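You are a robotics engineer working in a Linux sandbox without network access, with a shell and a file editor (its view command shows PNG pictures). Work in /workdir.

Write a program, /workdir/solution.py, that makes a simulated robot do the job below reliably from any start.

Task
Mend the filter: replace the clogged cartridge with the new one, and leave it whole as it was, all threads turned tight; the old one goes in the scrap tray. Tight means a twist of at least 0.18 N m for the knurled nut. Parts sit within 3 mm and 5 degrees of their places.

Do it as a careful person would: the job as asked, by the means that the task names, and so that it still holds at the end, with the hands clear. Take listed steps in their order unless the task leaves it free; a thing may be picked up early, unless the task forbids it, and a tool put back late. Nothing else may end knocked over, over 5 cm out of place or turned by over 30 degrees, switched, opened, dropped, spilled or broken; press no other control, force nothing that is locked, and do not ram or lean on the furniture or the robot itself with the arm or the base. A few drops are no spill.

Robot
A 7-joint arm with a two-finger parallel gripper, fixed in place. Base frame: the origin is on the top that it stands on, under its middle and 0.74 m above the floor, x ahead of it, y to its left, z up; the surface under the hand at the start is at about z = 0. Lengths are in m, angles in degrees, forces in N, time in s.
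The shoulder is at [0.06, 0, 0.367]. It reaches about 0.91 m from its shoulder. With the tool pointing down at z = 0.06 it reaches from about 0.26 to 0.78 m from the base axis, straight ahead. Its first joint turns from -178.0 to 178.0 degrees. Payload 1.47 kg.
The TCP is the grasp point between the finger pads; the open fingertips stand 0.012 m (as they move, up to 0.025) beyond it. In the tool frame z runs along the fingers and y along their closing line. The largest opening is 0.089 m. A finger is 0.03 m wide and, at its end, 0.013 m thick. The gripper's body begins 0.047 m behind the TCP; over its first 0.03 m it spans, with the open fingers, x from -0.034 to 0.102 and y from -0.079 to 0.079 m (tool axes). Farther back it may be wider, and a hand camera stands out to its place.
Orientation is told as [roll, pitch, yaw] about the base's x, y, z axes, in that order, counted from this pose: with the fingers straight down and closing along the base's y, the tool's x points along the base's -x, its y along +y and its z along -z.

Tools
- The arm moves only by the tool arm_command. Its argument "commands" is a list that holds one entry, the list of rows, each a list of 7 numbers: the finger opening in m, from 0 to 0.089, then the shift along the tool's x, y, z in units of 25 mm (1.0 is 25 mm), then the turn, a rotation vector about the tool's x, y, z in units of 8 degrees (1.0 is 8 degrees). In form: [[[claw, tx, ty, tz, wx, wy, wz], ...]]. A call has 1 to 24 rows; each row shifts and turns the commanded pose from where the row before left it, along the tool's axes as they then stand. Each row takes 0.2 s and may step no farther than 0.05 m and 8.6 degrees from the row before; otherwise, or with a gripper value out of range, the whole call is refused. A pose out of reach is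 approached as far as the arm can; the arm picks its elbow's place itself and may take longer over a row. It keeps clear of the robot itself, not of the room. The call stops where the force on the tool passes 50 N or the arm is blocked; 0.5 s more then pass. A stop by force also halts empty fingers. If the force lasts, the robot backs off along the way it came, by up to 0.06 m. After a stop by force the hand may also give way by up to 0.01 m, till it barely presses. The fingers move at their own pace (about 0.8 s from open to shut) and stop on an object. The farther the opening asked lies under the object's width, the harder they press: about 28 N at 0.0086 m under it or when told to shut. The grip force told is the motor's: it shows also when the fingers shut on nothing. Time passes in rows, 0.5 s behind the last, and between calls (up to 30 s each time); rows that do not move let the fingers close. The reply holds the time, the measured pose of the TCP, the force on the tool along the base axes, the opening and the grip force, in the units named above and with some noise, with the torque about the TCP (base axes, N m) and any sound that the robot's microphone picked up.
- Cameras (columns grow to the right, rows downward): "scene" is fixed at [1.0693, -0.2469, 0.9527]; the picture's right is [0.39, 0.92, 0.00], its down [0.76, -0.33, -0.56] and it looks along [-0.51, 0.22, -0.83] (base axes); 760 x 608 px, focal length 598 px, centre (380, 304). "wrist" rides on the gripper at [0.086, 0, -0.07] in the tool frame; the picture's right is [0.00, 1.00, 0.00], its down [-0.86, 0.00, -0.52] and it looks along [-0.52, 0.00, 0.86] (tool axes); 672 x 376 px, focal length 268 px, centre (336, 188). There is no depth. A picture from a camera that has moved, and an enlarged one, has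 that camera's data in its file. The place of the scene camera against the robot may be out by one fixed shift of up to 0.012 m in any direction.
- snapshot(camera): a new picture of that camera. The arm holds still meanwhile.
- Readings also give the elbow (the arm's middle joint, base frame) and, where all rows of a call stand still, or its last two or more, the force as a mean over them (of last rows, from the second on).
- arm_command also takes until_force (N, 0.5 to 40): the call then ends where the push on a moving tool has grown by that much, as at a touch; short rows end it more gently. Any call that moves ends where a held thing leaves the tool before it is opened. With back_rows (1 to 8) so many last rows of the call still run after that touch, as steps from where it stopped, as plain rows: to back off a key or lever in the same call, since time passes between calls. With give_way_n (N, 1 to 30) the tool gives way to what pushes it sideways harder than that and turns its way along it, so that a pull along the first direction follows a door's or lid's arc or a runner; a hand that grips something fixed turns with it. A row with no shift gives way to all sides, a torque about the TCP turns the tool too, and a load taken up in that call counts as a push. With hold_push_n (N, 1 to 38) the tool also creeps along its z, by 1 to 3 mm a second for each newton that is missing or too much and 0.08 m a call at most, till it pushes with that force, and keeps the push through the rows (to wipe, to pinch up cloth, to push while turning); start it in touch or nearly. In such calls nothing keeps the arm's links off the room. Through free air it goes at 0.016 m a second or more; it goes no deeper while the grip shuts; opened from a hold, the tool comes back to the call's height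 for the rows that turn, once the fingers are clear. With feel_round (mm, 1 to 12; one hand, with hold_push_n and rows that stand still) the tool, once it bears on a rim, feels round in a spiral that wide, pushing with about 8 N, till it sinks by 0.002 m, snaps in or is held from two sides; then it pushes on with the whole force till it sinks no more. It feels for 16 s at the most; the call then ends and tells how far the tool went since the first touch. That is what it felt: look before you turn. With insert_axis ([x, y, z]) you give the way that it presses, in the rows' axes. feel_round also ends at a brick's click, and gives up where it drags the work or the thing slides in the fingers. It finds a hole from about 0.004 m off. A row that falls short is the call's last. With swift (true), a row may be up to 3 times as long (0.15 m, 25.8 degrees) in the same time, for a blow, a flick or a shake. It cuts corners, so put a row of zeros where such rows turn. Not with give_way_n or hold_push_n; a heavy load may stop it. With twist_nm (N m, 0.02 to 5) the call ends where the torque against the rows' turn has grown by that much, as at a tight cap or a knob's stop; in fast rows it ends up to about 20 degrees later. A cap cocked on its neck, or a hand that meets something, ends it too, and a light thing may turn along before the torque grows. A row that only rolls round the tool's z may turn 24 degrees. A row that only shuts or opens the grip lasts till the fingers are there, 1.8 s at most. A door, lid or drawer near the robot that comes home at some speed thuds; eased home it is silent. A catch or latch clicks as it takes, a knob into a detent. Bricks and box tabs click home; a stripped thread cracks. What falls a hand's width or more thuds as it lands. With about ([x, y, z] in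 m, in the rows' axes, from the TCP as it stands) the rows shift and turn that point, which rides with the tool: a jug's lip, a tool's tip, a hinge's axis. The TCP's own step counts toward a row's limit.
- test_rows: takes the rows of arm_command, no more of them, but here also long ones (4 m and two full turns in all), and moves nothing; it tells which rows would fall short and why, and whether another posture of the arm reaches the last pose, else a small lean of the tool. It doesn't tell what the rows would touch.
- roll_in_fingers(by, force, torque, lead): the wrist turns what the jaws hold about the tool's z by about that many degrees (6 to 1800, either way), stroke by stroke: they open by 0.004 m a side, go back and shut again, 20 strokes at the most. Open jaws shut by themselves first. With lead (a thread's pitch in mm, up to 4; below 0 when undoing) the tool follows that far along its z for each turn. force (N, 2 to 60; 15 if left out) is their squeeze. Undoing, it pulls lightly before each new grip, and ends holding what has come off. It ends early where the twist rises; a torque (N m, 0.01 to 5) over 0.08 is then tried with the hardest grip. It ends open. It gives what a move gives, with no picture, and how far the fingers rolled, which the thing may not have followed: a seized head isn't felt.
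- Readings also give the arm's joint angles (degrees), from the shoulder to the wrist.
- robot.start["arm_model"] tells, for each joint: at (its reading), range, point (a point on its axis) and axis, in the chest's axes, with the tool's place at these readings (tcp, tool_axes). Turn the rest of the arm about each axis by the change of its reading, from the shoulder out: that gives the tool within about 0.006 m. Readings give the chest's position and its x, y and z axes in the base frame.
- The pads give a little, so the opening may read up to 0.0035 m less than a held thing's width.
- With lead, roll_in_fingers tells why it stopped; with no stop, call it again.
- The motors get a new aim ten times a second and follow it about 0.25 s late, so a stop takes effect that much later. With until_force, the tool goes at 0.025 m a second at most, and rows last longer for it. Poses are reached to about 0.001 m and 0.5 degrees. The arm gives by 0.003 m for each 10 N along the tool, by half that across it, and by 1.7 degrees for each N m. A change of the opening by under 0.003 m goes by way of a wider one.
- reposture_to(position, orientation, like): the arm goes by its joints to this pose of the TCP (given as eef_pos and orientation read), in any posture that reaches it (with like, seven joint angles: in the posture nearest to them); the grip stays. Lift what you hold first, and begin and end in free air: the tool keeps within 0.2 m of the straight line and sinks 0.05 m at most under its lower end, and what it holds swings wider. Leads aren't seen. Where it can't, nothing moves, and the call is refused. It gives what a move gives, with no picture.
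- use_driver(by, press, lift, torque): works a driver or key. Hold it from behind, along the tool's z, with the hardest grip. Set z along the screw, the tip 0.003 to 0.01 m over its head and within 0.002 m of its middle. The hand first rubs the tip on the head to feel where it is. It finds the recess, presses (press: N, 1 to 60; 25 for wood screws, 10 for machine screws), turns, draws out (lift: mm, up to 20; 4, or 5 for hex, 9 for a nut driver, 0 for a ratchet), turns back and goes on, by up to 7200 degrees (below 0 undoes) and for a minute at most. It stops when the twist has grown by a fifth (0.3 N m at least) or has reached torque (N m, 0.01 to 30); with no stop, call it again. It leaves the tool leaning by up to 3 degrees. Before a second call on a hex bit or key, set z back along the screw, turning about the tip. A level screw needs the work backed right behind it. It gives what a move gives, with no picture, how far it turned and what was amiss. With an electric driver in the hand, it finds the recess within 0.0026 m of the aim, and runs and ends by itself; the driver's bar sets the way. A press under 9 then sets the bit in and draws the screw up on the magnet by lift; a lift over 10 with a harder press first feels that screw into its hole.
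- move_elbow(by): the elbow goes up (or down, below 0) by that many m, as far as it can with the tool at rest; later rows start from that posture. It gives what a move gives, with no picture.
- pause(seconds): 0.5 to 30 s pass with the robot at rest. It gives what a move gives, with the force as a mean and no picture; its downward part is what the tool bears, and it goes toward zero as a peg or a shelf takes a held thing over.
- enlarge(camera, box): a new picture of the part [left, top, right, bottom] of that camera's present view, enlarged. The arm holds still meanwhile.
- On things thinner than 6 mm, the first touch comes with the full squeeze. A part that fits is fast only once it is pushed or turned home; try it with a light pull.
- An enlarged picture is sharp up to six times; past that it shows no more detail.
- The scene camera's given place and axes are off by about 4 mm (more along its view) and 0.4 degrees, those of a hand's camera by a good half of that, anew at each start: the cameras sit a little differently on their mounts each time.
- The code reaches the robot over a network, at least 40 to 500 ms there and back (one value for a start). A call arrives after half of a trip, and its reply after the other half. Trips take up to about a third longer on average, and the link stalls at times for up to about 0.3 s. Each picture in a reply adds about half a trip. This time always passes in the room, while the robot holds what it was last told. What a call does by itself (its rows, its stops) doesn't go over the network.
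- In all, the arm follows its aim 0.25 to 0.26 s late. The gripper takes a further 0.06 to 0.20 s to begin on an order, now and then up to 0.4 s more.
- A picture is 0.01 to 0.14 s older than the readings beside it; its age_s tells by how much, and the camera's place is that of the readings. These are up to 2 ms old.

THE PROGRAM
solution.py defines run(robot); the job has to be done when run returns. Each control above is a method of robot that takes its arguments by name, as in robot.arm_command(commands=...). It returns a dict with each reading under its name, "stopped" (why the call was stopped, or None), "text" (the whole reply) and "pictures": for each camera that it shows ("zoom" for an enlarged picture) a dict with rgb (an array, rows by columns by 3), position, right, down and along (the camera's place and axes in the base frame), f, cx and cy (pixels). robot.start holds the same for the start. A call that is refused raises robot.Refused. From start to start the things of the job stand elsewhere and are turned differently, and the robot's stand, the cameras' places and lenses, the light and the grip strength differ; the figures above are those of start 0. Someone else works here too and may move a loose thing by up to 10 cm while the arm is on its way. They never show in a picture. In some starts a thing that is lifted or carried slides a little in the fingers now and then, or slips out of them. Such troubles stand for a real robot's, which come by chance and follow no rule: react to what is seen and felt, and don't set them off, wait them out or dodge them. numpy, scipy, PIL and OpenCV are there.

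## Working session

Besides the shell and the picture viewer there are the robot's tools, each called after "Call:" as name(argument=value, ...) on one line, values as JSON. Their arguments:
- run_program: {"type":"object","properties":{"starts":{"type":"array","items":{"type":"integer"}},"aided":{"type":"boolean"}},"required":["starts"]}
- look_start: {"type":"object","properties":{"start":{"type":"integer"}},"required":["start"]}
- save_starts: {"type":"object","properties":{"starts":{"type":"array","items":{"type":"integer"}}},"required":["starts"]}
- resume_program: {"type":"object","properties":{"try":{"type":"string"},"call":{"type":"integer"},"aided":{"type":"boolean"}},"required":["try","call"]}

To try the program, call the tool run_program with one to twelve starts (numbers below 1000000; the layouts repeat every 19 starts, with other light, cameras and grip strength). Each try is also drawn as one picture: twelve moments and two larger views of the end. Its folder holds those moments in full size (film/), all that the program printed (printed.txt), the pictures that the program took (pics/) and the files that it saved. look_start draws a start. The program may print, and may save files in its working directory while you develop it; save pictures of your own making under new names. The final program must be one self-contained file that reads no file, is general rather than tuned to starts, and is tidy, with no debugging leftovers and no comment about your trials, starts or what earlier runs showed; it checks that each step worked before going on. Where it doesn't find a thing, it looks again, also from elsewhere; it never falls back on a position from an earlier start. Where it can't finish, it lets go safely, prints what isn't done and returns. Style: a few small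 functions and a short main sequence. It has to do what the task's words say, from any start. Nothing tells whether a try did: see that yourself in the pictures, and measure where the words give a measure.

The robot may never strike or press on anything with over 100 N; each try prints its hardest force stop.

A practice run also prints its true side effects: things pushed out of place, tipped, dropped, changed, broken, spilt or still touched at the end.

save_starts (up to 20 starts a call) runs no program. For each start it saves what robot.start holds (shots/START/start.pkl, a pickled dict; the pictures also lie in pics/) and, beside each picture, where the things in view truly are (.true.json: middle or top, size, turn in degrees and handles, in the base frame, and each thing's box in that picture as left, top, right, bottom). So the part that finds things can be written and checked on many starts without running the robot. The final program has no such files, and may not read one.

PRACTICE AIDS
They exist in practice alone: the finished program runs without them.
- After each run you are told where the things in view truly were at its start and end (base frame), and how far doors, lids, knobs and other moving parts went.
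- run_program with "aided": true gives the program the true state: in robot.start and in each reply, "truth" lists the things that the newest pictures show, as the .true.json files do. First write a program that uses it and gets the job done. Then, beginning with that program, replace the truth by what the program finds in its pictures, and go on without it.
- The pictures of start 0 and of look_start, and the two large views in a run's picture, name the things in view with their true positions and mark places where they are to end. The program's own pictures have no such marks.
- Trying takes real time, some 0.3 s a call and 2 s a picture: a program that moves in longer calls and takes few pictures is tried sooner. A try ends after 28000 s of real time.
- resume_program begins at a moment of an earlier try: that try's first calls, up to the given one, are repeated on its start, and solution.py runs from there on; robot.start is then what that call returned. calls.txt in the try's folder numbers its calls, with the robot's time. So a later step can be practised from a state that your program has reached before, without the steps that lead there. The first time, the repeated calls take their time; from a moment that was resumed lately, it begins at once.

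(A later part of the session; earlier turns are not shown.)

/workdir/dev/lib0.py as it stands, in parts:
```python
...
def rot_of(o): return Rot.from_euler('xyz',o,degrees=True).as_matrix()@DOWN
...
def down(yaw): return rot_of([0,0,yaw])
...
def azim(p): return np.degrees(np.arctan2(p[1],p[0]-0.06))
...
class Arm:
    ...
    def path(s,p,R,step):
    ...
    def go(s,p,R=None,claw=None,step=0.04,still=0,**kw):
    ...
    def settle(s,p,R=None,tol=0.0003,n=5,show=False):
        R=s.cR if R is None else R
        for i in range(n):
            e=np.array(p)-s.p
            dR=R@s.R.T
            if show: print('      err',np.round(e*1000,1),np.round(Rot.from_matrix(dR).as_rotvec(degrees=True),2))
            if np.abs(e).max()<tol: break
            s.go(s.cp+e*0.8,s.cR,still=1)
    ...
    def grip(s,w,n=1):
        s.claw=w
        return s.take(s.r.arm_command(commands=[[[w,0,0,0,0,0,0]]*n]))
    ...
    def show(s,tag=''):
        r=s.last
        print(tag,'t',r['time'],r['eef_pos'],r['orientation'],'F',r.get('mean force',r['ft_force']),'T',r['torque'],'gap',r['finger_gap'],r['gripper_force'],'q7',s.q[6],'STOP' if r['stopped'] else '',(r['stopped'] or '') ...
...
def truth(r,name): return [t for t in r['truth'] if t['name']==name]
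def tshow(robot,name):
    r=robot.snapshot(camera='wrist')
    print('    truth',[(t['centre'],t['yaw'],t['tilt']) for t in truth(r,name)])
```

Call:
run_program(starts=[0,9,14], aided=true)

```text
start 0: the program ran to its end; ended at 522 s after 126 calls; force stops 2, the hardest at 50 N; side effects: pf old is still touched; picture: runs/011_start0/film.png
truly, at the start (base frame, m): new cartridge middle [0.699, -0.058, 0.035], turned -28.0 degrees; filter hood middle [0.55, 0.02, 0.09], turned 0.0 degrees; knurled nut middle [0.486, 0.02, 0.133], turned 0.0 degrees; knurled nut middle [0.614, 0.02, 0.133], turned 0.0 degrees; clogged cartridge middle [0.55, 0.02, 0.065], turned 0.0 degrees; scrap tray top [0.847, -0.001, 0.004], turned 14.0 degrees; leaflet middle [0.237, 0.383, 0.133], turned 13.0 degrees
truly, at the end (base frame, m): new cartridge middle [0.699, -0.058, 0.035], turned -28.0 degrees; filter hood middle [0.42, 0.149, 0.06], turned 0.0 degrees; knurled nut middle [0.4, -0.049, 0.008], turned 157.0 degrees; knurled nut middle [0.359, -0.01, 0.008], turned -130.0 degrees; clogged cartridge middle [0.55, -0.062, 0.198], turned -90.0 degrees; scrap tray top [0.847, -0.001, 0.004], turned 14.0 degrees; scrap tray middle [0.847, -0.001, 0.018], turned 14.0 degrees
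 65.1  
roll t 440.6 [0.6137, 0.0204, 0.1635] [-0.3, 0.0, 11.9] F [0.1, -0.3, -0.6] T [-0.03, -0.01, 0.0] gap 0.0273 27.8 q7 -171.6 STOP it has come off its thread and is still held
     ['fingers rolled: -440.0', 'strokes: 3', 'stopped: it has come off its thread and is still held']
    truth [([0.4, -0.049, 0.008], 157.0, 0), ([0.614, 0.02, 0.144], -120.0, 0)]
[-31.0, 34.0, 37.3, 106.8, -27.4, 48.3, -171.6]
lift t 443.4 [0.6136, 0.02, 0.1935] [-0.3, -0.1, 11.9] F [0.5, 0.6, -0.7] T [0.0, 0.01, 0.04] gap 0.0273 27.6 q7 -173.3  
    truth [([0.4, -0.049, 0.008], 157.0, 0), ([0.613, 0.02, 0.174], -120.0, 0)]
carry t 449.6 [0.3901, 0.0172, 0.1943] [0.0, 0.1, -176.6] F [-1.3, -0.5, -0.3] T [0.02, -0.03, 0.03] gap 0.0273 27.9 q7 -10.5  
touch t 453.6 [0.389, 0.022, 0.0653] [-0.3, 4.5, -176.9] F [0.5, -0.1, -0.3] T [-0.01, -0.03, -0.02] gap 0.0273 28.2 q7 29.4 STOP stopped in row 4: the force on the tool passed its limit at 
    truth [([0.4, -0.049, 0.008], 157.0, 0), ([0.359, -0.01, 0.008], -130.0, 0)]
knob t 467.1 [0.5507, 0.0205, 0.1534] [0.1, -0.1, 90.2] F [0.2, 0.2, 0.9] T [0.03, 0.03, 0.03] gap 0.0444 0.1 q7 110.9  
grip t 468.7 [0.5506, 0.0206, 0.1534] [0.0, -0.1, 90.2] F [-0.26, 0.05, -0.04] T [0.03, -0.02, -0.01] gap 0.0258 27.6 q7 111.0  
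lift t 472.5 [0.5498, 0.0203, 0.1883] [0.1, -0.1, 90.2] F [-0.4, -0.2, -1.9] T [0.0, 0.0, 0.0] gap 0.0258 28.0 q7 107.3  
weigh t 475.4 [0.5498, 0.0204, 0.1881] [0.1, -0.1, 90.2] F [0.05, -0.04, -2.07] T [0.02, 0.01, 0.02] gap 0.0258 27.8 q7 107.3  
    truth [([0.55, 0.02, 0.124], 0.0, 0)]
lift t 478.1 [0.5488, 0.02, 0.2892] [0.2, -0.1, 90.2] F [0.3, -0.1, -2.0] T [0.01, 0.01, -0.04] gap 0.0258 27.9 q7 98.1  
    truth [([0.548, 0.02, 0.226], 0.0, 0)]
touch t 486.7 [0.4202, 0.1498, 0.126] [0.1, -0.1, 90.2] F [-0.1, -0.2, -1.8] T [0.02, 0.02, 0.0] gap 0.0258 27.7 q7 133.5 STOP stopped in row 10: the force on the tool changed by as much 
    truth [([0.42, 0.149, 0.06], 0.0, 0)]
cart t 505.4 [0.5481, 0.0209, 0.1048] [-0.1, -0.1, 180.0] F [0.2, -0.4, 0.6] T [-0.01, -0.01, 0.0] gap 0.0745 0.0 q7 38.5  
grip t 507.5 [0.5479, 0.0208, 0.1049] [0.0, -0.1, 180.0] F [-0.15, 0.02, 0.37] T [-0.01, 0.01, -0.02] gap 0.0501 27.6 q7 38.6  
lift t 511.7 [0.549, 0.0197, 0.1289] [0.0, -0.1, 179.9] F [0.2, 0.7, -0.7] T [-0.02, -0.01, 0.04] gap 0.0501 27.4 q7 36.4  
weigh t 514.6 [0.549, 0.0198, 0.1288] [0.0, -0.1, 180.0] F [-0.08, -0.03, -0.36] T [-0.01, -0.01, -0.01] gap 0.0501 27.9 q7 36.4  
    truth [([0.551, 0.02, 0.2], 0.0, 0)]

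start 9: the program ran to its end; ended at 483 s after 127 calls; force stops 0; side effects: pf old is still touched; picture: runs/011_start9/film.png
truly, at the start (base frame, m): new cartridge middle [0.713, 0.205, 0.035], turned -26.0 degrees; filter hood middle [0.55, 0.18, 0.09], turned -180.0 degrees; knurled nut middle [0.614, 0.18, 0.133], turned -180.0 degrees; knurled nut middle [0.486, 0.18, 0.133], turned -180.0 degrees; clogged cartridge middle [0.55, 0.18, 0.065], turned -180.0 degrees; scrap tray top [0.286, 0.225, 0.004], turned -163.0 degrees; scrap tray middle [0.286, 0.225, 0.018], turned -163.0 degrees
truly, at the end (base frame, m): new cartridge middle [0.713, 0.205, 0.035], turned -26.0 degrees; filter hood middle [0.639, 0.052, 0.06], turned 180.0 degrees; knurled nut middle [0.42, 0.069, 0.008], turned -116.0 degrees; knurled nut middle [0.37, 0.07, 0.008], turned 58.0 degrees; clogged cartridge middle [0.551, 0.26, 0.199], turned -90.0 degrees; scrap tray top [0.286, 0.225, 0.004], turned -163.0 degrees; scrap tray middle [0.286, 0.225, 0.018], turned -163.0 degrees
oll t 409.2 [0.4854, 0.18, 0.1644] [-0.1, -0.1, 42.9] F [-0.1, -0.4, -1.1] T [0.05, 0.0, 0.01] gap 0.0269 27.7 q7 -172.6 STOP it has come off its thread and is still held
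     ['fingers rolled: -270.0', 'strokes: 2', 'stopped: it has come off its thread and is still held']
    truth [([0.42, 0.069, 0.008], -116.0, 0), ([0.486, 0.18, 0.144], -92.0, 0)]
[-38.9, 29.3, 63.1, 127.8, -38.3, 44.7, -172.6]
lift t 411.5 [0.4857, 0.1801, 0.1953] [-0.1, -0.1, 42.9] F [-0.5, 0.2, -0.7] T [-0.02, 0.02, 0.02] gap 0.0269 28.0 q7 -169.4  
    truth [([0.42, 0.069, 0.008], -116.0, 0), ([0.486, 0.18, 0.175], -92.0, 0)]
carry t 418.8 [0.3704, 0.0705, 0.1953] [-0.2, 0.2, -167.2] F [0.0, -0.6, -1.0] T [0.01, -0.01, 0.03] gap 0.0269 27.8 q7 17.6  
touch t 423.7 [0.3706, 0.0704, 0.0282] [0.0, -0.1, -167.1] F [-1.1, -0.6, 1.9] T [0.0, 0.02, 0.0] gap 0.0269 28.0 q7 -52.4 STOP stopped in row 11: the force on the tool changed by as much 
    truth [([0.42, 0.069, 0.008], -116.0, 0), ([0.37, 0.07, 0.008], 58.0, 0)]
knob t 435.8 [0.5496, 0.1787, 0.1552] [0.2, -0.2, -90.1] F [0.1, -0.2, -0.5] T [0.01, 0.01, -0.01] gap 0.0456 0.0 q7 -41.6  
grip t 437.2 [0.5497, 0.1787, 0.1553] [0.2, -0.2, -90.1] F [-0.08, -0.08, 0.24] T [0.0, 0.0, 0.01] gap 0.0256 27.6 q7 -41.7  
lift t 440.4 [0.55, 0.1792, 0.1903] [0.2, -0.2, -90.1] F [0.4, 0.5, -1.8] T [-0.02, -0.03, -0.03] gap 0.0256 28.0 q7 -44.1  
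weigh t 443.1 [0.5499, 0.1792, 0.1899] [0.2, -0.2, -90.1] F [0.02, -0.03, -1.86] T [0.0, -0.01, -0.01] gap 0.0256 27.4 q7 -44.1  
    truth [([0.55, 0.181, 0.124], -180.0, 0)]
lift t 445.3 [0.5488, 0.1784, 0.2915] [0.0, 0.2, -90.1] F [0.2, -0.1, -1.8] T [0.02, 0.02, -0.02] gap 0.0256 28.3 q7 -50.7  
    truth [([0.549, 0.181, 0.226], -180.0, 0)]
touch t 453.0 [0.6389, 0.0499, 0.1254] [0.2, 0.0, -90.2] F [0.1, -0.6, -1.4] T [0.02, 0.03, 0.01] gap 0.0256 27.7 q7 -57.4 STOP stopped in row 11: the force on the tool changed by as much 
    truth [([0.639, 0.052, 0.06], 180.0, 0)]
cart t 468.5 [0.55, 0.181, 0.1059] [0.0, -0.2, 180.0] F [0.6, 0.3, 0.3] T [0.0, 0.01, -0.03] gap 0.0748 0.1 q7 42.6  
grip t 470.6 [0.5499, 0.1808, 0.1062] [0.0, -0.2, 180.0] F [0.06, 0.17, 0.17] T [-0.03, -0.03, 0.04] gap 0.0501 27.7 q7 42.6  
lift t 474.4 [0.5505, 0.1792, 0.1302] [0.0, -0.2, 180.0] F [-0.1, 0.8, -0.3] T [-0.01, 0.0, 0.0] gap 0.0501 28.1 q7 40.7  
weigh t 477.1 [0.5505, 0.1792, 0.1299] [0.0, -0.2, 179.9] F [-0.2, -0.06, -0.39] T [0.0, 0.0, 0.02] gap 0.0501 27.4 q7 40.7  
    truth [([0.549, 0.179, 0.2], -180.0, 0)]

start 14: the program ran to its end; ended at 494 s after 129 calls; force stops 0; side effects: pf old is still touched; picture: runs/011_start14/film.png
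truly, at the start (base frame, m): new cartridge middle [0.128, -0.196, 0.035], turned 133.0 degrees; filter hood middle [0.297, -0.269, 0.09], turned -45.0 degrees; knurled nut middle [0.252, -0.223, 0.133], turned -45.0 degrees; knurled nut middle [0.342, -0.314, 0.133], turned -45.0 degrees; clogged cartridge middle [0.297, -0.269, 0.065], turned -45.0 degrees; scrap tray top [0.423, -0.436, 0.004], turned -29.0 degrees; scrap tray middle [0.423, -0.436, 0.018], turned -29.0 degrees
truly, at the end (base frame, m): new cartridge middle [0.128, -0.196, 0.035], turned 133.0 degrees; filter hood middle [0.326, -0.113, 0.06], turned -44.0 degrees; knurled nut middle [0.454, -0.278, 0.008], turned -127.0 degrees; knurled nut middle [0.503, -0.318, 0.008], turned -55.0 degrees; clogged cartridge middle [0.24, -0.325, 0.199], turned -135.0 degrees; scrap tray top [0.423, -0.436, 0.004], turned -29.0 degrees; scrap tray middle [0.423, -0.436, 0.018], turned -29.0 degrees
24, -0.3134, 0.1657] [0.1, -0.1, -78.0] F [-0.1, 0.2, -0.4] T [0.04, 0.01, -0.02] gap 0.028 27.7 q7 -151.8 STOP it has come off its thread and is still held
     ['fingers rolled: -400.0', 'strokes: 3', 'stopped: it has come off its thread and is still held']
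    truth [([0.454, -0.278, 0.008], -127.0, 0), ([0.343, -0.314, 0.144], 76.0, 0)]
[-37.8, 7.2, -10.1, 138.6, 2.3, 34.2, -151.8]
lift t 421.1 [0.3426, -0.314, 0.1963] [0.1, -0.1, -78.0] F [-0.1, -0.9, -0.5] T [0.01, 0.0, 0.0] gap 0.028 28.2 q7 -150.8  
    truth [([0.454, -0.278, 0.008], -127.0, 0), ([0.343, -0.314, 0.175], 76.0, 0)]
carry t 425.9 [0.5028, -0.3171, 0.1957] [0.0, 0.0, 144.4] F [0.0, 0.3, -0.3] T [-0.02, -0.01, -0.02] gap 0.0275 27.7 q7 -7.2  
touch t 430.6 [0.5024, -0.3175, 0.0295] [0.0, 0.0, 144.5] F [-0.5, 0.1, -0.3] T [-0.02, 0.02, 0.02] gap 0.0275 28.0 q7 -12.6 STOP stopped in row 11: the force on the tool changed by as much 
    truth [([0.454, -0.278, 0.008], -127.0, 0), ([0.503, -0.318, 0.008], -55.0, 0)]
knob t 443.6 [0.2961, -0.2689, 0.1539] [0.1, 0.2, 44.8] F [0.3, -0.2, 0.3] T [0.02, 0.01, 0.02] gap 0.045 0.2 q7 88.1  
grip t 445.0 [0.2962, -0.2689, 0.154] [0.0, 0.2, 44.8] F [0.2, 0.01, 0.36] T [-0.02, -0.06, -0.02] gap 0.0255 27.9 q7 88.1  
lift t 448.6 [0.2974, -0.2689, 0.1898] [0.0, 0.2, 44.8] F [0.3, -0.5, -1.7] T [-0.01, 0.03, 0.0] gap 0.0255 28.2 q7 92.7  
weigh t 451.4 [0.2972, -0.2688, 0.1896] [0.1, 0.2, 44.8] F [-0.09, -0.04, -2.11] T [0.0, -0.01, 0.02] gap 0.0255 28.1 q7 92.7  
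    truth [([0.298, -0.268, 0.125], -45.0, 0)]
lift t 453.9 [0.2979, -0.2696, 0.2894] [0.1, 0.2, 44.8] F [1.1, 0.2, -2.0] T [0.01, -0.01, 0.01] gap 0.0255 28.1 q7 96.5  
    truth [([0.299, -0.269, 0.221], -44.0, 0)]
touch t 461.5 [0.3258, -0.1132, 0.1277] [0.1, 0.0, 44.9] F [0.5, 0.5, -1.9] T [-0.04, 0.02, 0.0] gap 0.0255 28.2 q7 115.4 STOP stopped in row 9: the force on the tool changed by as much a
    truth [([0.326, -0.113, 0.06], -44.0, 0)]
cart t 478.5 [0.2967, -0.2709, 0.1057] [0.1, 0.0, 135.1] F [-0.2, 0.1, -0.4] T [-0.01, 0.02, 0.01] gap 0.0747 0.1 q7 -17.0  
grip t 480.5 [0.2967, -0.2705, 0.1061] [0.0, 0.0, 135.1] F [0.43, 0.55, 0.68] T [0.01, -0.03, -0.04] gap 0.0501 27.3 q7 -17.2  
lift t 484.5 [0.2971, -0.2697, 0.1297] [0.0, 0.0, 135.1] F [-0.1, 0.6, -0.8] T [-0.01, -0.04, -0.01] gap 0.0501 28.0 q7 -9.4  
weigh t 487.4 [0.297, -0.2696, 0.1296] [0.0, 0.0, 135.1] F [-0.12, 0.02, -0.53] T [-0.02, 0.02, -0.02] gap 0.0501 27.5 q7 -9.4  
    truth [([0.297, -0.27, 0.199], -45.0, 0)]
```

```bash
cd /workdir; ls runs; cut -c1-180 runs/011*/printed.txt | head -40
```

```text
002_start0
003_start0
004_start0
005_start0
006_start0
007_start0
008_start0
009_start0
010_start0
011_start0
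011_start14
011_start9
rep t 6.7 [0.5496, 0.0186, 0.3613] [0.0, 0.1, -177.7] F [-0.2, 0.8, 0.5] T [0.02, 0.02, 0.0] gap 0.0887 0.0 q7 -0.2  
[5.5, 2.7, -3.4, 108.2, 0.1, 69.1, -0.2]
[17.4, 9.3, -15.6, 119.3, 3.2, 51.9, -2.4]
at nut t 50.6 [0.486, 0.0196, 0.1529] [0.1, -0.1, 112.5] F [0.3, 0.8, 0.3] T [-0.01, -0.01, 0.01] gap 0.0396 0.0 q7 64.4  
roll t 117.3 [0.4859, 0.0202, 0.1555] [-0.5, 0.1, -17.9] F [-0.25, 0.23, -0.16] T [0.02, 0.0, -0.04] gap 0.0415 0.0 q7 -155.7  
     ['fingers rolled: -950.0', 'strokes: 6']
    truth [([0.486, 0.02, 0.136], -130.0, 0), ([0.614, 0.02, 0.133], 0.0, 0)]
[-11.0, 9.7, 13.6, 137.5, -4.8, 33.4, -155.7]
align t 125.6 [0.4866, 0.0201, 0.1552] [0.1, -0.1, 113.0] F [-0.2, -0.2, 0.3] T [-0.02, 0.01, -0.06] gap 0.0397 0.0 q7 67.5  
roll t 191.5 [0.4861, 0.02, 0.1583] [-0.5, -0.2, -17.5] F [-0.05, -0.08, 0.04] T [0.0, 0.0, 0.02] gap 0.0422 0.1 q7 -155.4  
     ['fingers rolled: -950.0', 'strokes: 6']
    truth [([0.486, 0.02, 0.138], 98.0, 0), ([0.614, 0.02, 0.133], 0.0, 0)]
[-13.8, 9.3, 16.4, 137.7, -5.7, 33.5, -155.4]
align t 199.9 [0.4861, 0.0198, 0.1581] [0.0, 0.1, 112.6] F [0.1, 0.5, 0.9] T [0.01, 0.03, 0.02] gap 0.0401 0.1 q7 68.9  
roll t 237.1 [0.4854, 0.0204, 0.1648] [0.1, -0.1, -17.5] F [-0.3, 0.0, -0.2] T [0.02, 0.0, 0.0] gap 0.0267 27.5 q7 -156.8 STOP it has come off its thread and is still held
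     ['fingers rolled: -590.0', 'strokes: 4', 'stopped: it has come off its thread and is still held']
    truth [([0.486, 0.02, 0.145], -32.0, 0), ([0.614, 0.02, 0.133], 0.0, 0)]
[-14.3, 8.1, 16.8, 137.8, -4.1, 34.3, -156.8]
lift t 239.9 [0.4857, 0.0197, 0.1935] [0.1, -0.1, -17.5] F [-0.2, -0.6, -0.6] T [0.0, 0.01, -0.01] gap 0.0267 27.6 q7 -158.5  
    truth [([0.486, 0.02, 0.173], -32.0, 0), ([0.614, 0.02, 0.133], 0.0, 0)]
carry t 245.7 [0.4005, -0.05, 0.1934] [-0.1, 0.2, 171.5] F [0.3, -0.2, 0.0] T [0.02, -0.01, 0.01] gap 0.0267 27.9 q7 -3.4  
touch t 250.6 [0.4002, -0.0494, 0.0282] [0.0, 0.2, 171.6] F [0.1, -0.3, -0.2] T [0.02, 0.02, 0.0] gap 0.0267 27.8 q7 15.9 STOP stopped in row 11: the force on the tool changed by a
    truth [([0.4, -0.049, 0.008], 157.0, 0), ([0.614, 0.02, 0.133], 0.0, 0)]
at nut t 265.4 [0.614, 0.0204, 0.1524] [0.2, -0.2, 112.3] F [0.8, -0.9, -0.4] T [0.03, 0.0, 0.03] gap 0.0397 0.1 q7 77.7  
roll t 332.1 [0.614, 0.0201, 0.1562] [-0.7, -0.4, 12.1] F [0.04, -0.13, 0.0] T [-0.03, -0.01, -0.02] gap 0.0415 0.1 q7 -167.1  
     ['fingers rolled: -980.0', 'strokes: 6']
    truth [([0.4, -0.049, 0.008], 157.0, 0), ([0.614, 0.02, 0.136], -99.0, 0)]
[-36.5, 37.6, 43.9, 106.7, -34.8, 49.3, -167.1]
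align t 341.4 [0.6151, 0.0195, 0.1551] [-0.2, -0.2, 112.2] F [0.6, 0.0, -0.3] T [0.01, 0.02, -0.02] gap 0.0397 0.1 q7 67.1  
roll t 407.3 [0.6138, 0.0196, 0.1573] [-0.4, 0.0, 12.4] F [0.15, 0.27, 0.13] T [0.02, 0.01, 0.0] gap 0.0421 0.1 q7 -171.2  
     ['fingers rolled: -980.0', 'strokes: 6']
    truth [([0.4, -0.049, 0.008], 157.0, 0), ([0.614, 0.02, 0.138], 161.0, 0)]
[-31.7, 35.1, 38.0, 106.7, -28.9, 48.0, -171.2]
align t 416.4 [0.6134, 0.0197, 0.1575] [0.0, -0.3, 111.9] F [-0.1, -0.1, 0.0] T [-0.01, -0.02, -0.01] gap 0.04 0.1 q7 65.1  
roll t 440.6 [0.6137, 0.0204, 0.1635] [-0.3, 0.0, 11.9] F [0.1, -0.3, -0.6] T [-0.03, -0.01, 0.0] gap 0.0273 27.8 q7 -171.6 STOP it has come off its thread and is still held
     ['fingers rolled: -440.0', 'strokes: 3', 'stopped: it has come off its thread and is still held']
    truth [([0.4, -0.049, 0.008], 157.0, 0), ([0.614, 0.02, 0.144], -120.0, 0)]
[-31.0, 34.0, 37.3, 106.8, -27.4, 48.3, -171.6]
lift t 443.4 [0.6136, 0.02, 0.1935] [-0.3, -0.1, 11.9] F [0.5, 0.6, -0.7] T [0.0, 0.01, 0.04] gap 0.0273 27.6 q7 -173.3  
    truth [([0.4, -0.049, 0.008], 157.0, 0), ([0.613, 0.02, 0.174], -120.0, 0)]
```

```bash
cd /workdir; cat > dev/mont.py <<'E'
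import sys,glob
from PIL import Image,ImageDraw
def mont(files,out,cols=3,scale=1.0):
    ims=[Image.open(f).convert('RGB') for f in files]
    w,h=int(max(i.width for i in ims)*scale),int(max(i.height for i in ims)*scale)
    M=Image.new('RGB',(w*cols,h*((len(ims)+cols-1)//cols)))
    for k,(f,i) in enumerate(zip(files,ims)):
        i=i.resize((int(i.width*scale),int(i.height*scale)),Image.LANCZOS); ImageDraw.Draw(i).text((3,3),f.replace('runs/','').replace('pics/',''),fill=(255,255,0))
        M.paste(i,(w*(k%cols),h*(k//cols)))
    M.save(out)
if __name__=='__main__': mont(sys.argv[3:],'/tmp/o.png',int(sys.argv[1]),float(sys.argv[2]))
E
ls runs/011_start9/pics/*.png | xargs -n1 basename | tr '\n' ' '; python3 dev/mont.py 3 1 $(ls runs/011_start9/pics/*.png | tail -21 | grep zoom) $(ls runs/011_start9/pics/*.png | tail -6 | grep wrist | head -4)
```

```text
000_scene.png 000_wrist.png 004_wrist.png 006_wrist.png 009_wrist.png 010_wrist.png 011_zoom.png 012_wrist.png 013_zoom.png 015_wrist.png 016_wrist.png 018_zoom.png 019_wrist.png 020_zoom.png 022_wrist.png 023_wrist.png 024_zoom.png 025_wrist.png 027_zoom.png 029_wrist.png 030_wrist.png 031_zoom.png 032_wrist.png 033_zoom.png 036_wrist.png 038_wrist.png 039_wrist.png 040_zoom.png 041_wrist.png 042_zoom.png 051_wrist.png 057_wrist.png 062_wrist.png 064_wrist.png 071_wrist.png 072_wrist.png 073_zoom.png 080_wrist.png 085_wrist.png 089_wrist.png 092_wrist.png 099_wrist.png 100_wrist.png 101_zoom.png 104_wrist.png 105_zoom.png 109_wrist.png 110_zoom.png 113_wrist.png 115_wrist.png 116_wrist.png 117_zoom.png 123_wrist.png 126_wrist.png 127_zoom.png 128_wrist.png 129_zoom.png 130_wrist.png 131_zoom.png 133_wrist.png 136_wrist.png 140_wrist.png 142_wrist.png 144_wrist.png 145_zoom.png 
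```

View /tmp/o.png

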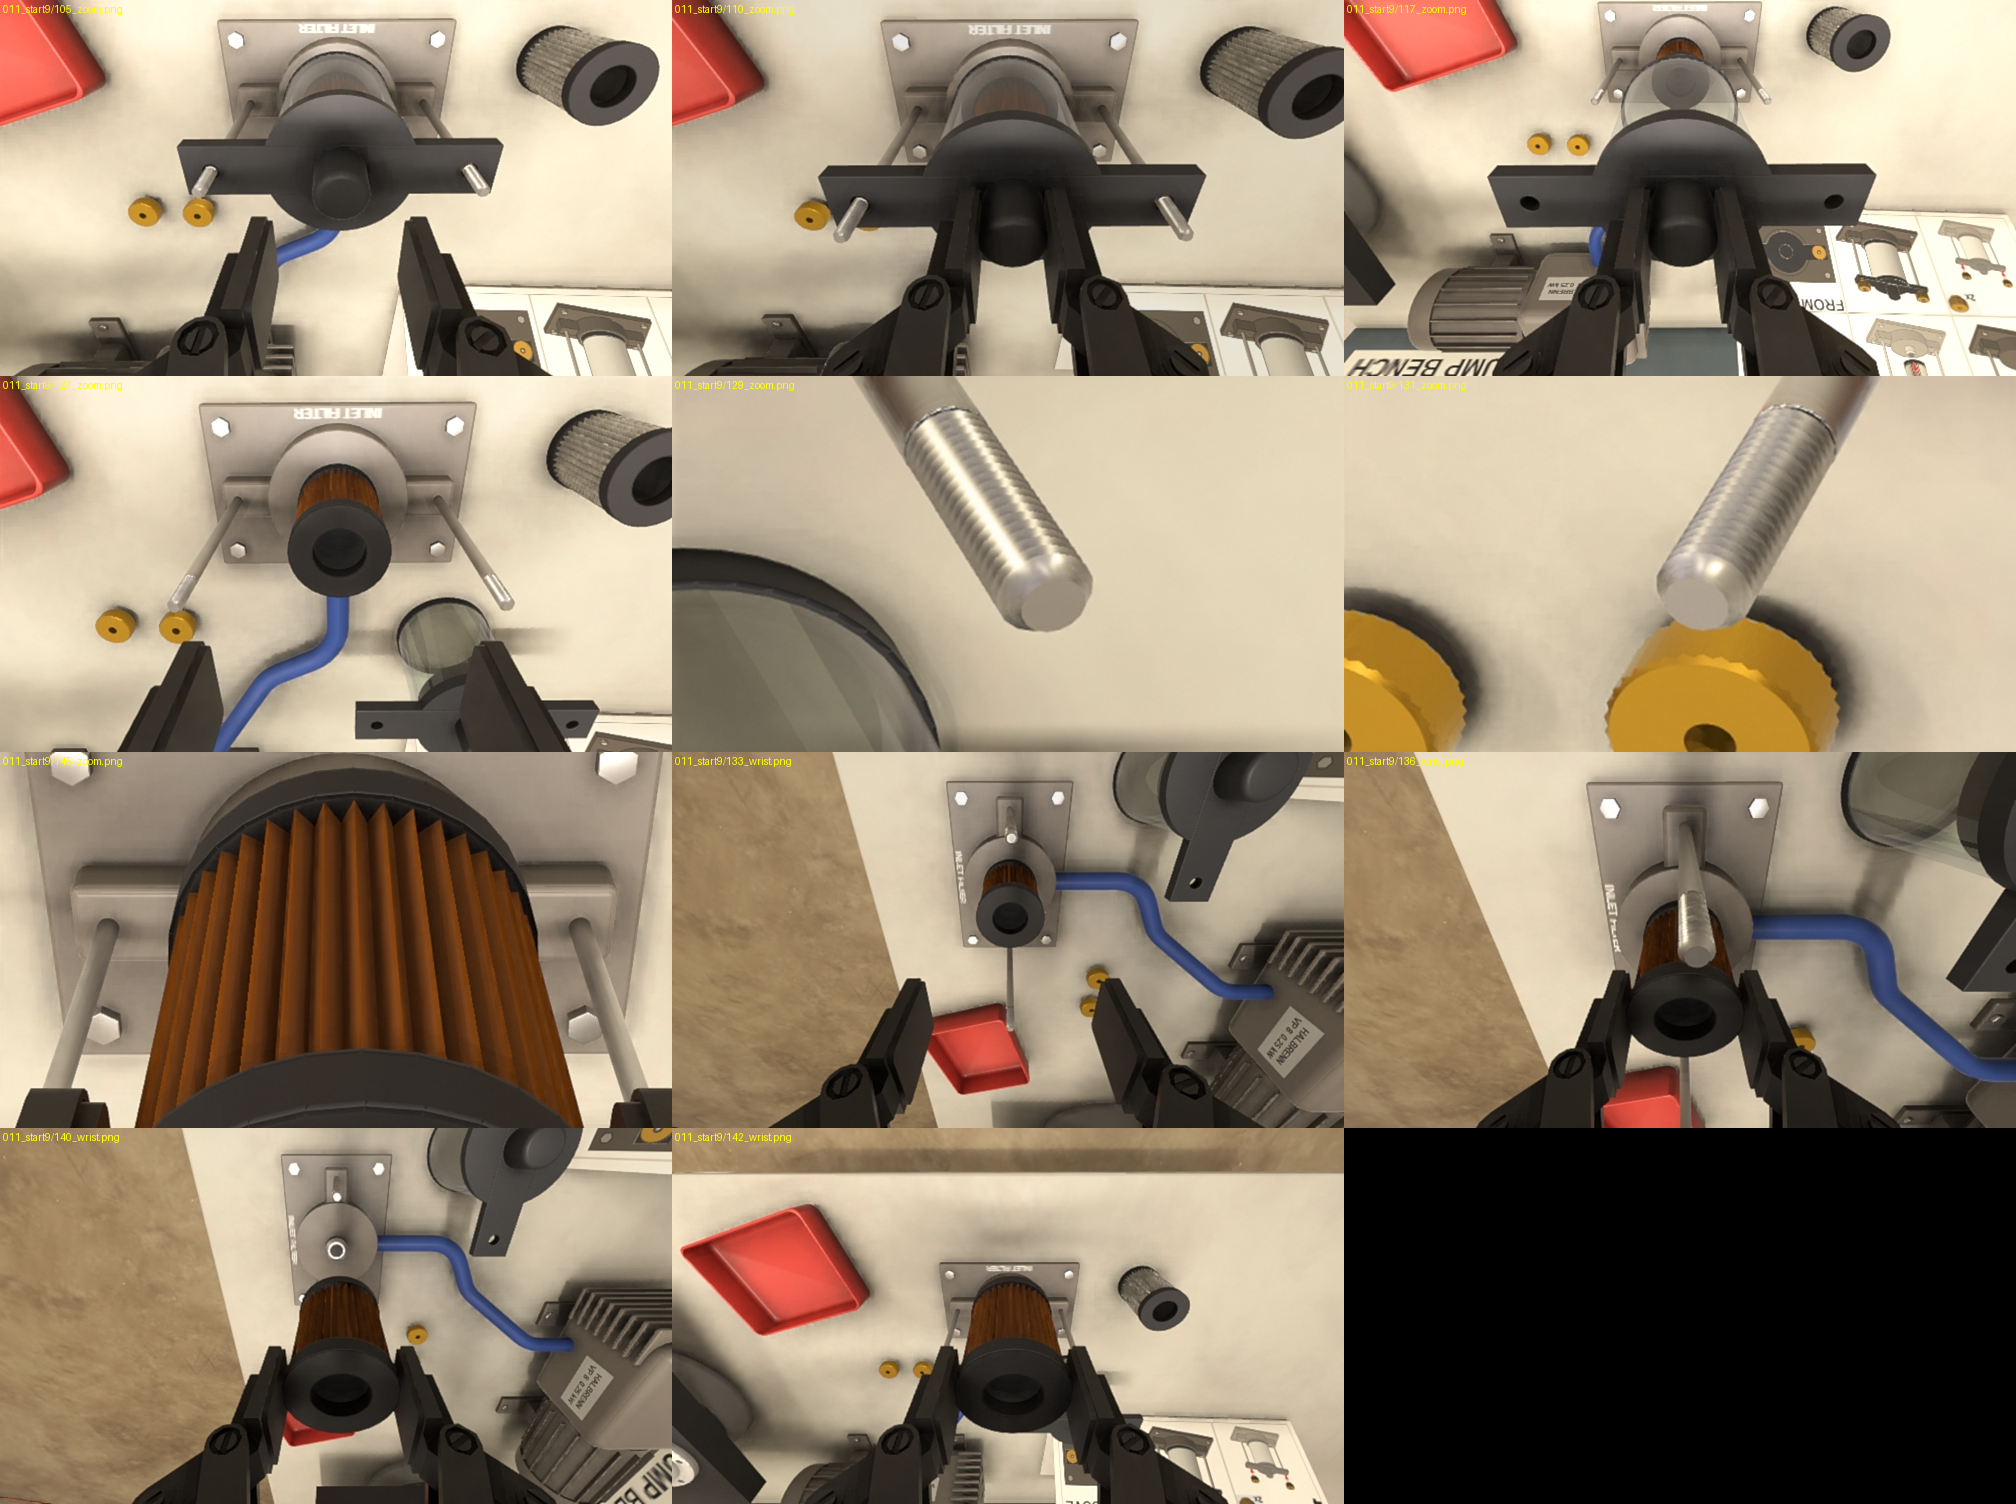

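```bash
cd /workdir; tail -4 runs/011_start9/calls.txt; cat dev/lib0.py > solution.py; cat >> solution.py <<'E'
def die(m): print('DIE',m); raise SystemExit
def where(a,name,near):
    T=truth(a.r.snapshot(camera='wrist'),name)
    return min((np.array(t['centre']) for t in T),key=lambda p:np.linalg.norm(p[:2]-near[:2]))
def probe(a,xy,z0,z1,offs,f=5):
    for o in offs:
        t=np.array(xy)+np.array(o)/1000
        a.go([*t,z0],step=0.01); a.settle([*t,z0],tol=0.0005,n=4)
        e=(a.p[:2]-xy)*1000
        a.go([*a.cp[:2],z1],step=0.0015,until_force=f)
        print('probe',o,np.round(e,1),'->',np.round((a.p[:2]-xy)*1000,1),'z',a.p[2],a.last['ft_force'],bool(a.last['stopped']))
        a.go([*a.cp[:2],z0],step=0.01)
def run(robot):
    a=Arm(robot); a.claw=0.0
    c=np.array([.55,.18]); tray=[.286,.225]
    a.go([*tray,.24],down(azim(tray)+180)); a.go([*tray,.095]); a.go([*tray,.07],step=0.002,until_force=4); a.show('tray')
    a.grip(0.075); a.go([*tray,.22])
    n=np.array([.713,.205])
    a.go([*n,.2],down(180)); a.go([*n,.075],step=0.02,until_force=6); a.settle([*n,.075],tol=.0005); a.grip(0.0); a.show('new')
    off=n-a.p[:2]; off[1]=0
    a.go([*n,.24]); a.go([*c,.24]); a.go([*c,.14],until_force=5)
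    probe(a,c-off,.135,.1,[(0,2),(0,3),(0,4),(3,0),(0,0)])
    a.go([*a.cp[:2],.1],step=0.0015,until_force=8); a.show('seated'); a.grip(.075); a.go([*c,.2]); tshow(robot,'new cartridge')
    h=np.array([.639,.052])
    a.go([*h,.2],down(-90),claw=.045); a.go([*h,.124],step=.02,until_force=6); a.settle([*h,.124],tol=.0005); a.grip(0.0); a.show('hood')
    a.go([*h,.27]); a.go([*c,.27]); a.go([*c,.195],step=.02,until_force=6)
    off=where(a,'filter hood',c)[:2]-a.p[:2]; print('off',off)
    probe(a,c-off,.188,.15,[(0,1),(0,2),(0,3),(2,0),(3,0),(0,0)])
    a.go([*a.cp[:2],.15],step=0.0015,until_force=8); a.show('seated'); tshow(robot,'filter hood'); a.grip(.045); a.go([*c,.2]); tshow(robot,'filter hood')
    n=np.array([.42,.069]); s=np.array([.486,.18])
    R=down(azim(s)+180)
    a.go([*n,.2],R); a.go([*n,.06]);a.go([*n,.029],step=.005,until_force=6); a.settle([*n,.029],tol=.0005); a.grip(0.0); a.show('nut')
    a.go([*n,.19]); a.go([*s,.19])
    off=where(a,'knurled nut',s)[:2]-a.p[:2]; print('off',off)
    probe(a,s-off,.178,.15,[(0,1),(0,2),(0,3),(0,-1),(0,-2),(1,0),(2,0),(-1,0),(-2,0),(0,0)])
    a.go([*a.cp[:2],.15],step=0.0015,until_force=5); a.show('on stud'); tshow(robot,'knurled nut')
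E
```

```text
124 481.9 s arm_command
125 482.2 s snapshot
126 482.6 s snapshot
127 483.0 s enlarge
```

Call:
resume_program(try="011_start9", call=125, aided=true)

```text
start 9: the program ran to its end; ended at 563 s after 54 calls; force stops 0; side effects: pf hood is still touched; picture: runs/012_start9/film.png
truly, at the start (base frame, m): new cartridge middle [0.713, 0.205, 0.035], turned -26.0 degrees; filter hood middle [0.55, 0.18, 0.09], turned -180.0 degrees; knurled nut middle [0.614, 0.18, 0.133], turned -180.0 degrees; knurled nut middle [0.486, 0.18, 0.133], turned -180.0 degrees; clogged cartridge middle [0.55, 0.18, 0.065], turned -180.0 degrees; scrap tray top [0.286, 0.225, 0.004], turned -163.0 degrees; scrap tray middle [0.286, 0.225, 0.018], turned -163.0 degrees
truly, at the end (base frame, m): new cartridge middle [0.551, 0.18, 0.065], turned -26.0 degrees; filter hood middle [0.635, 0.041, 0.059], turned 179.0 degrees; knurled nut middle [0.423, 0.064, 0.008], turned 44.0 degrees; knurled nut middle [0.356, 0.089, 0.008], turned 49.0 degrees; clogged cartridge middle [0.286, 0.224, 0.039], turned -126.0 degrees; scrap tray top [0.286, 0.225, 0.004], turned -163.0 degrees; leaflet middle [0.829, -0.141, 0.133], turned 178.0 degrees; scrap tray middle [0.286, 0.225, 0.018], turned -163.0 degrees
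tray t 463.2 [0.2867, 0.2237, 0.079] [-0.2, 0.1, -134.9] F [0.2, 0.6, -0.9] T [0.0, -0.01, 0.0] gap 0.0496 26.1 q7 -30.9 STOP stopped in row 10: the force on the tool changed by as much 
new t 483.8 [0.7126, 0.2051, 0.0759] [0.2, 0.1, 179.9] F [0.02, -0.14, -0.08] T [-0.01, 0.03, 0.01] gap 0.05 28.0 q7 33.3  
probe (0, 2) [-0.3  1.8] -> [-0.2  1.4] z 0.1059 [0.8, -1.0, 0.6] True
probe (0, 3) [-0.3  3.3] -> [0.6 2.7] z 0.1173 [0.0, -0.4, 0.9] True
probe (0, 4) [0.3 4.4] -> [1.  2.5] z 0.1176 [-0.5, -1.3, 0.6] True
probe (3, 0) [ 2.6 -0.1] -> [ 2.6 -0.1] z 0.1064 [-0.5, -1.0, -0.8] True
probe (0, 0) [0.8 0.1] -> [ 1.5 -0.1] z 0.1063 [-0.5, -0.5, 1.3] True
seated t 551.7 [0.5506, 0.1805, 0.106] [0.1, 0.5, 179.9] F [-0.1, -0.3, 0.7] T [0.0, -0.01, 0.01] gap 0.0495 27.5 q7 43.8 STOP stopped in row 24: the force on the tool changed by as much 
    truth [([0.551, 0.18, 0.065], -26.0, 0)]
SHORT [0.63892 0.05184 0.1277 ] time: 562.8
eef_pos: [0.642, 0.0536, 0.1398]
orientation: [-0.5, -0.3, -90.0]
ft_force: [0.7, 1.1, 15.7]
torque: [-0.24, 0.45, 0.03]
finger_gap: 0.0464
gripper_force: 1.7
joint angles: [-33.7, 48.5, 48.6, 96.6, -43.1, 56.0, -58.8]
elbow: [0.2839, -0.1039, 0.5365]
joints allow a turn about the tool's z of: [290.0, -130.0]
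chest position: [-0.0001, -0.0, 0.3671]
chest axes: [[1.0, 0.0, 0.0003], [0.0, 1.0, 0.0], [-0.0003, 0.0, 1.0]]
```

```bash
cd /workdir; D=$(ls -d runs/* | tail -1); cut -c1-200 $D/printed.txt | head -24; tail -2 $D/calls.txt
```

```text
tray t 463.2 [0.2867, 0.2237, 0.079] [-0.2, 0.1, -134.9] F [0.2, 0.6, -0.9] T [0.0, -0.01, 0.0] gap 0.0496 26.1 q7 -30.9 STOP stopped in row 10: the force on the tool changed by as much 
new t 483.8 [0.7126, 0.2051, 0.0759] [0.2, 0.1, 179.9] F [0.02, -0.14, -0.08] T [-0.01, 0.03, 0.01] gap 0.05 28.0 q7 33.3  
probe (0, 2) [-0.3  1.8] -> [-0.2  1.4] z 0.1059 [0.8, -1.0, 0.6] True
probe (0, 3) [-0.3  3.3] -> [0.6 2.7] z 0.1173 [0.0, -0.4, 0.9] True
probe (0, 4) [0.3 4.4] -> [1.  2.5] z 0.1176 [-0.5, -1.3, 0.6] True
probe (3, 0) [ 2.6 -0.1] -> [ 2.6 -0.1] z 0.1064 [-0.5, -1.0, -0.8] True
probe (0, 0) [0.8 0.1] -> [ 1.5 -0.1] z 0.1063 [-0.5, -0.5, 1.3] True
seated t 551.7 [0.5506, 0.1805, 0.106] [0.1, 0.5, 179.9] F [-0.1, -0.3, 0.7] T [0.0, -0.01, 0.01] gap 0.0495 27.5 q7 43.8 STOP stopped in row 24: the force on the tool changed by as much 
    truth [([0.551, 0.18, 0.065], -26.0, 0)]
SHORT [0.63892 0.05184 0.1277 ] time: 562.8
eef_pos: [0.642, 0.0536, 0.1398]
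orientation: [-0.5, -0.3, -90.0]
ft_force: [0.7, 1.1, 15.7]
torque: [-0.24, 0.45, 0.03]
finger_gap: 0.0464
gripper_force: 1.7
joint angles: [-33.7, 48.5, 48.6, 96.6, -43.1, 56.0, -58.8]
elbow: [0.2839, -0.1039, 0.5365]
joints allow a turn about the tool's z of: [290.0, -130.0]
chest position: [-0.0001, -0.0, 0.3671]
chest axes: [[1.0, 0.0, 0.0003], [0.0, 1.0, 0.0], [-0.0003, 0.0, 1.0]]
178 561.5 s arm_command
179 562.8 s arm_command
```

```bash
cd /workdir; ls runs/011_start9/pics | head -8; cat > dev/io.py <<'E'
E
rm dev/io.py; cat > dev/pio.py <<'E'
import json,pickle,numpy as np,glob,os
from PIL import Image
def load(f):
    f=f.replace('.png','').replace('.json','')
    d=json.load(open(f+'.json'))
    d={k:(np.array(v) if isinstance(v,list) else v) for k,v in d.items()}
    d['rgb']=np.array(Image.open(f+'.png').convert('RGB')); return d
def shot(s):
    st=pickle.load(open(f'/workdir/shots/{s}/start.pkl','rb'))
    T={}
    for th in json.load(open(f'/workdir/shots/{s}/pics/000_scene.true.json'))['things']: T.setdefault(th['name'],[]).append(th)
    return st,T
def proj(p,P):
    d=np.array(P)-p['position']; z=d@p['along']
    return np.stack([p['cx']+p['f']*(d@p['right'])/z,p['cy']+p['f']*(d@p['down'])/z],-1)
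E
cat > /tmp/c.py <<'E'
import sys; sys.path.insert(0,'/workdir/dev')
from pio import *
from lib0 import *
import cv2
tiles=[]
for s in range(19):
    st,T=shot(s); p=st['pictures']['scene']; w=st['pictures']['wrist']
    R=rot_of(st['orientation'])
    rgb=p['rgb'].astype('f4'); L=rgb.sum(2); sel=(L>np.percentile(L,55))&(rgb.max(2)<250)
    wb=np.median(rgb[sel]/L[sel,None],0)*3
    rw=w['rgb'].astype('f4'); Lw=rw.sum(2); sel=(Lw>np.percentile(Lw,55))&(rw.max(2)<250)
    print(s,np.round(wb,2),np.round(np.median(rw[sel]/Lw[sel,None],0)*3,2),np.round(R.T@(w['position']-st['eef_pos']),4),np.round(R.T@w['along'],4),np.round(R.T@w['right'],4))
    c=cv2.GaussianBlur(rgb,(0,0),.8)/wb
    br=(c[...,1]-c[...,2])/(c.sum(2)+30)
    tiles.append(cv2.resize(np.clip(br*800,0,255).astype('u1'),(380,304),interpolation=cv2.INTER_AREA))
tiles.append(tiles[0]*0)
Image.fromarray(np.vstack([np.hstack(tiles[i:i+5]) for i in range(0,20,5)])).save('/tmp/o.png')
E
python3 /tmp/c.py
```

```text
000_scene.json
000_scene.png
000_wrist.json
000_wrist.png
004_wrist.json
004_wrist.png
006_wrist.json
006_wrist.png
0 [1.09 1.01 0.89] [1.06 1.02 0.93] [ 0.0859 -0.0001 -0.0709] [-5.172e-01 -1.000e-04  8.558e-01] [0.e+00 1.e+00 1.e-04]
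1 [1.06 1.04 0.9 ] [1.08 1.03 0.9 ] [ 0.0859 -0.0003 -0.0713] [-0.5178  0.0015  0.8555] [ 1.9e-03  1.0e+00 -6.0e-04]
2 [1.07 1.03 0.9 ] [1.03 1.06 0.91] [ 0.0859  0.0005 -0.071 ] [-0.517  -0.0016  0.856 ] [-7.0e-04  1.0e+00  1.5e-03]
3 [1.06 1.03 0.9 ] [1.05 1.04 0.91] [ 0.0856  0.0004 -0.0709] [-0.5175 -0.      0.8557] [-1.2e-03  1.0e+00 -7.0e-04]
4 [1.06 1.04 0.91] [1.08 1.03 0.89] [ 0.0862  0.     -0.071 ] [-0.5171  0.0014  0.8559] [ 1.8e-03  1.0e+00 -5.0e-04]
5 [1.1  1.02 0.87] [1.11 1.02 0.87] [ 0.0851  0.     -0.071 ] [-5.166e-01  1.000e-04  8.562e-01] [1.4e-03 1.0e+00 7.0e-04]
6 [1.04 1.02 0.95] [1.07 1.03 0.91] [ 0.0854 -0.0002 -0.0709] [-0.5175 -0.0014  0.8557] [-2.e-03  1.e+00  3.e-04]
7 [1.03 1.03 0.94] [1.09 1.02 0.89] [ 0.086   0.0007 -0.0708] [-0.5171  0.0012  0.8559] [ 1.6e-03  1.0e+00 -5.0e-04]
8 [1.03 1.04 0.93] [1.05 1.03 0.92] [ 0.085   0.0002 -0.0711] [-5.167e-01  2.000e-04  8.562e-01] [-3.e-04  1.e+00 -4.e-04]
9 [1.08 1.03 0.89] [1.1  1.02 0.88] [ 0.0858  0.0004 -0.0708] [-0.5187  0.0012  0.8549] [ 4.0e-04  1.0e+00 -1.2e-03]
10 [1.07 1.03 0.9 ] [1.12 1.02 0.86] [ 0.0859 -0.0005 -0.0707] [-5.167e-01  2.000e-04  8.561e-01] [-7.e-04  1.e+00 -6.e-04]
11 [1.05 1.03 0.92] [1.03 1.02 0.95] [ 0.0864 -0.0003 -0.0711] [-5.172e-01  5.000e-04  8.559e-01] [0.001 1.    0.   ]
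12 [1.03 1.04 0.93] [1.09 1.03 0.88] [ 0.0856  0.0008 -0.0711] [-0.5163 -0.      0.8564] [-1.e-03  1.e+00 -6.e-04]
13 [1.1  1.01 0.89] [1.11 1.01 0.87] [ 0.0857 -0.0005 -0.0711] [-5.180e-01 -4.000e-04  8.554e-01] [0.001  1.     0.0011]
14 [1.1  1.02 0.88] [1.08 1.03 0.89] [ 0.0861  0.0004 -0.0709] [-5.165e-01  8.000e-04  8.563e-01] [1.6e-03 1.0e+00 1.0e-04]
15 [1.19 1.01 0.8 ] [1.1  1.03 0.87] [ 0.0852  0.0004 -0.0711] [-0.5174 -0.0013  0.8557] [-3.0e-04  1.0e+00  1.3e-03]
16 [1.09 1.03 0.88] [1.09 1.02 0.89] [ 0.0852  0.0004 -0.071 ] [-5.169e-01 -7.000e-04  8.561e-01] [-0.0015  1.      0.    ]
17 [1.11 1.03 0.86] [1.07 1.03 0.9 ] [ 0.0857  0.0004 -0.071 ] [-5.169e-01  2.000e-04  8.560e-01] [-3.e-04  1.e+00 -4.e-04]
18 [1.01 1.05 0.94] [1.06 1.04 0.9 ] [ 0.0859 -0.0003 -0.071 ] [-5.174e-01 -1.000e-04  8.557e-01] [2.e-04 1.e+00 3.e-04]
```

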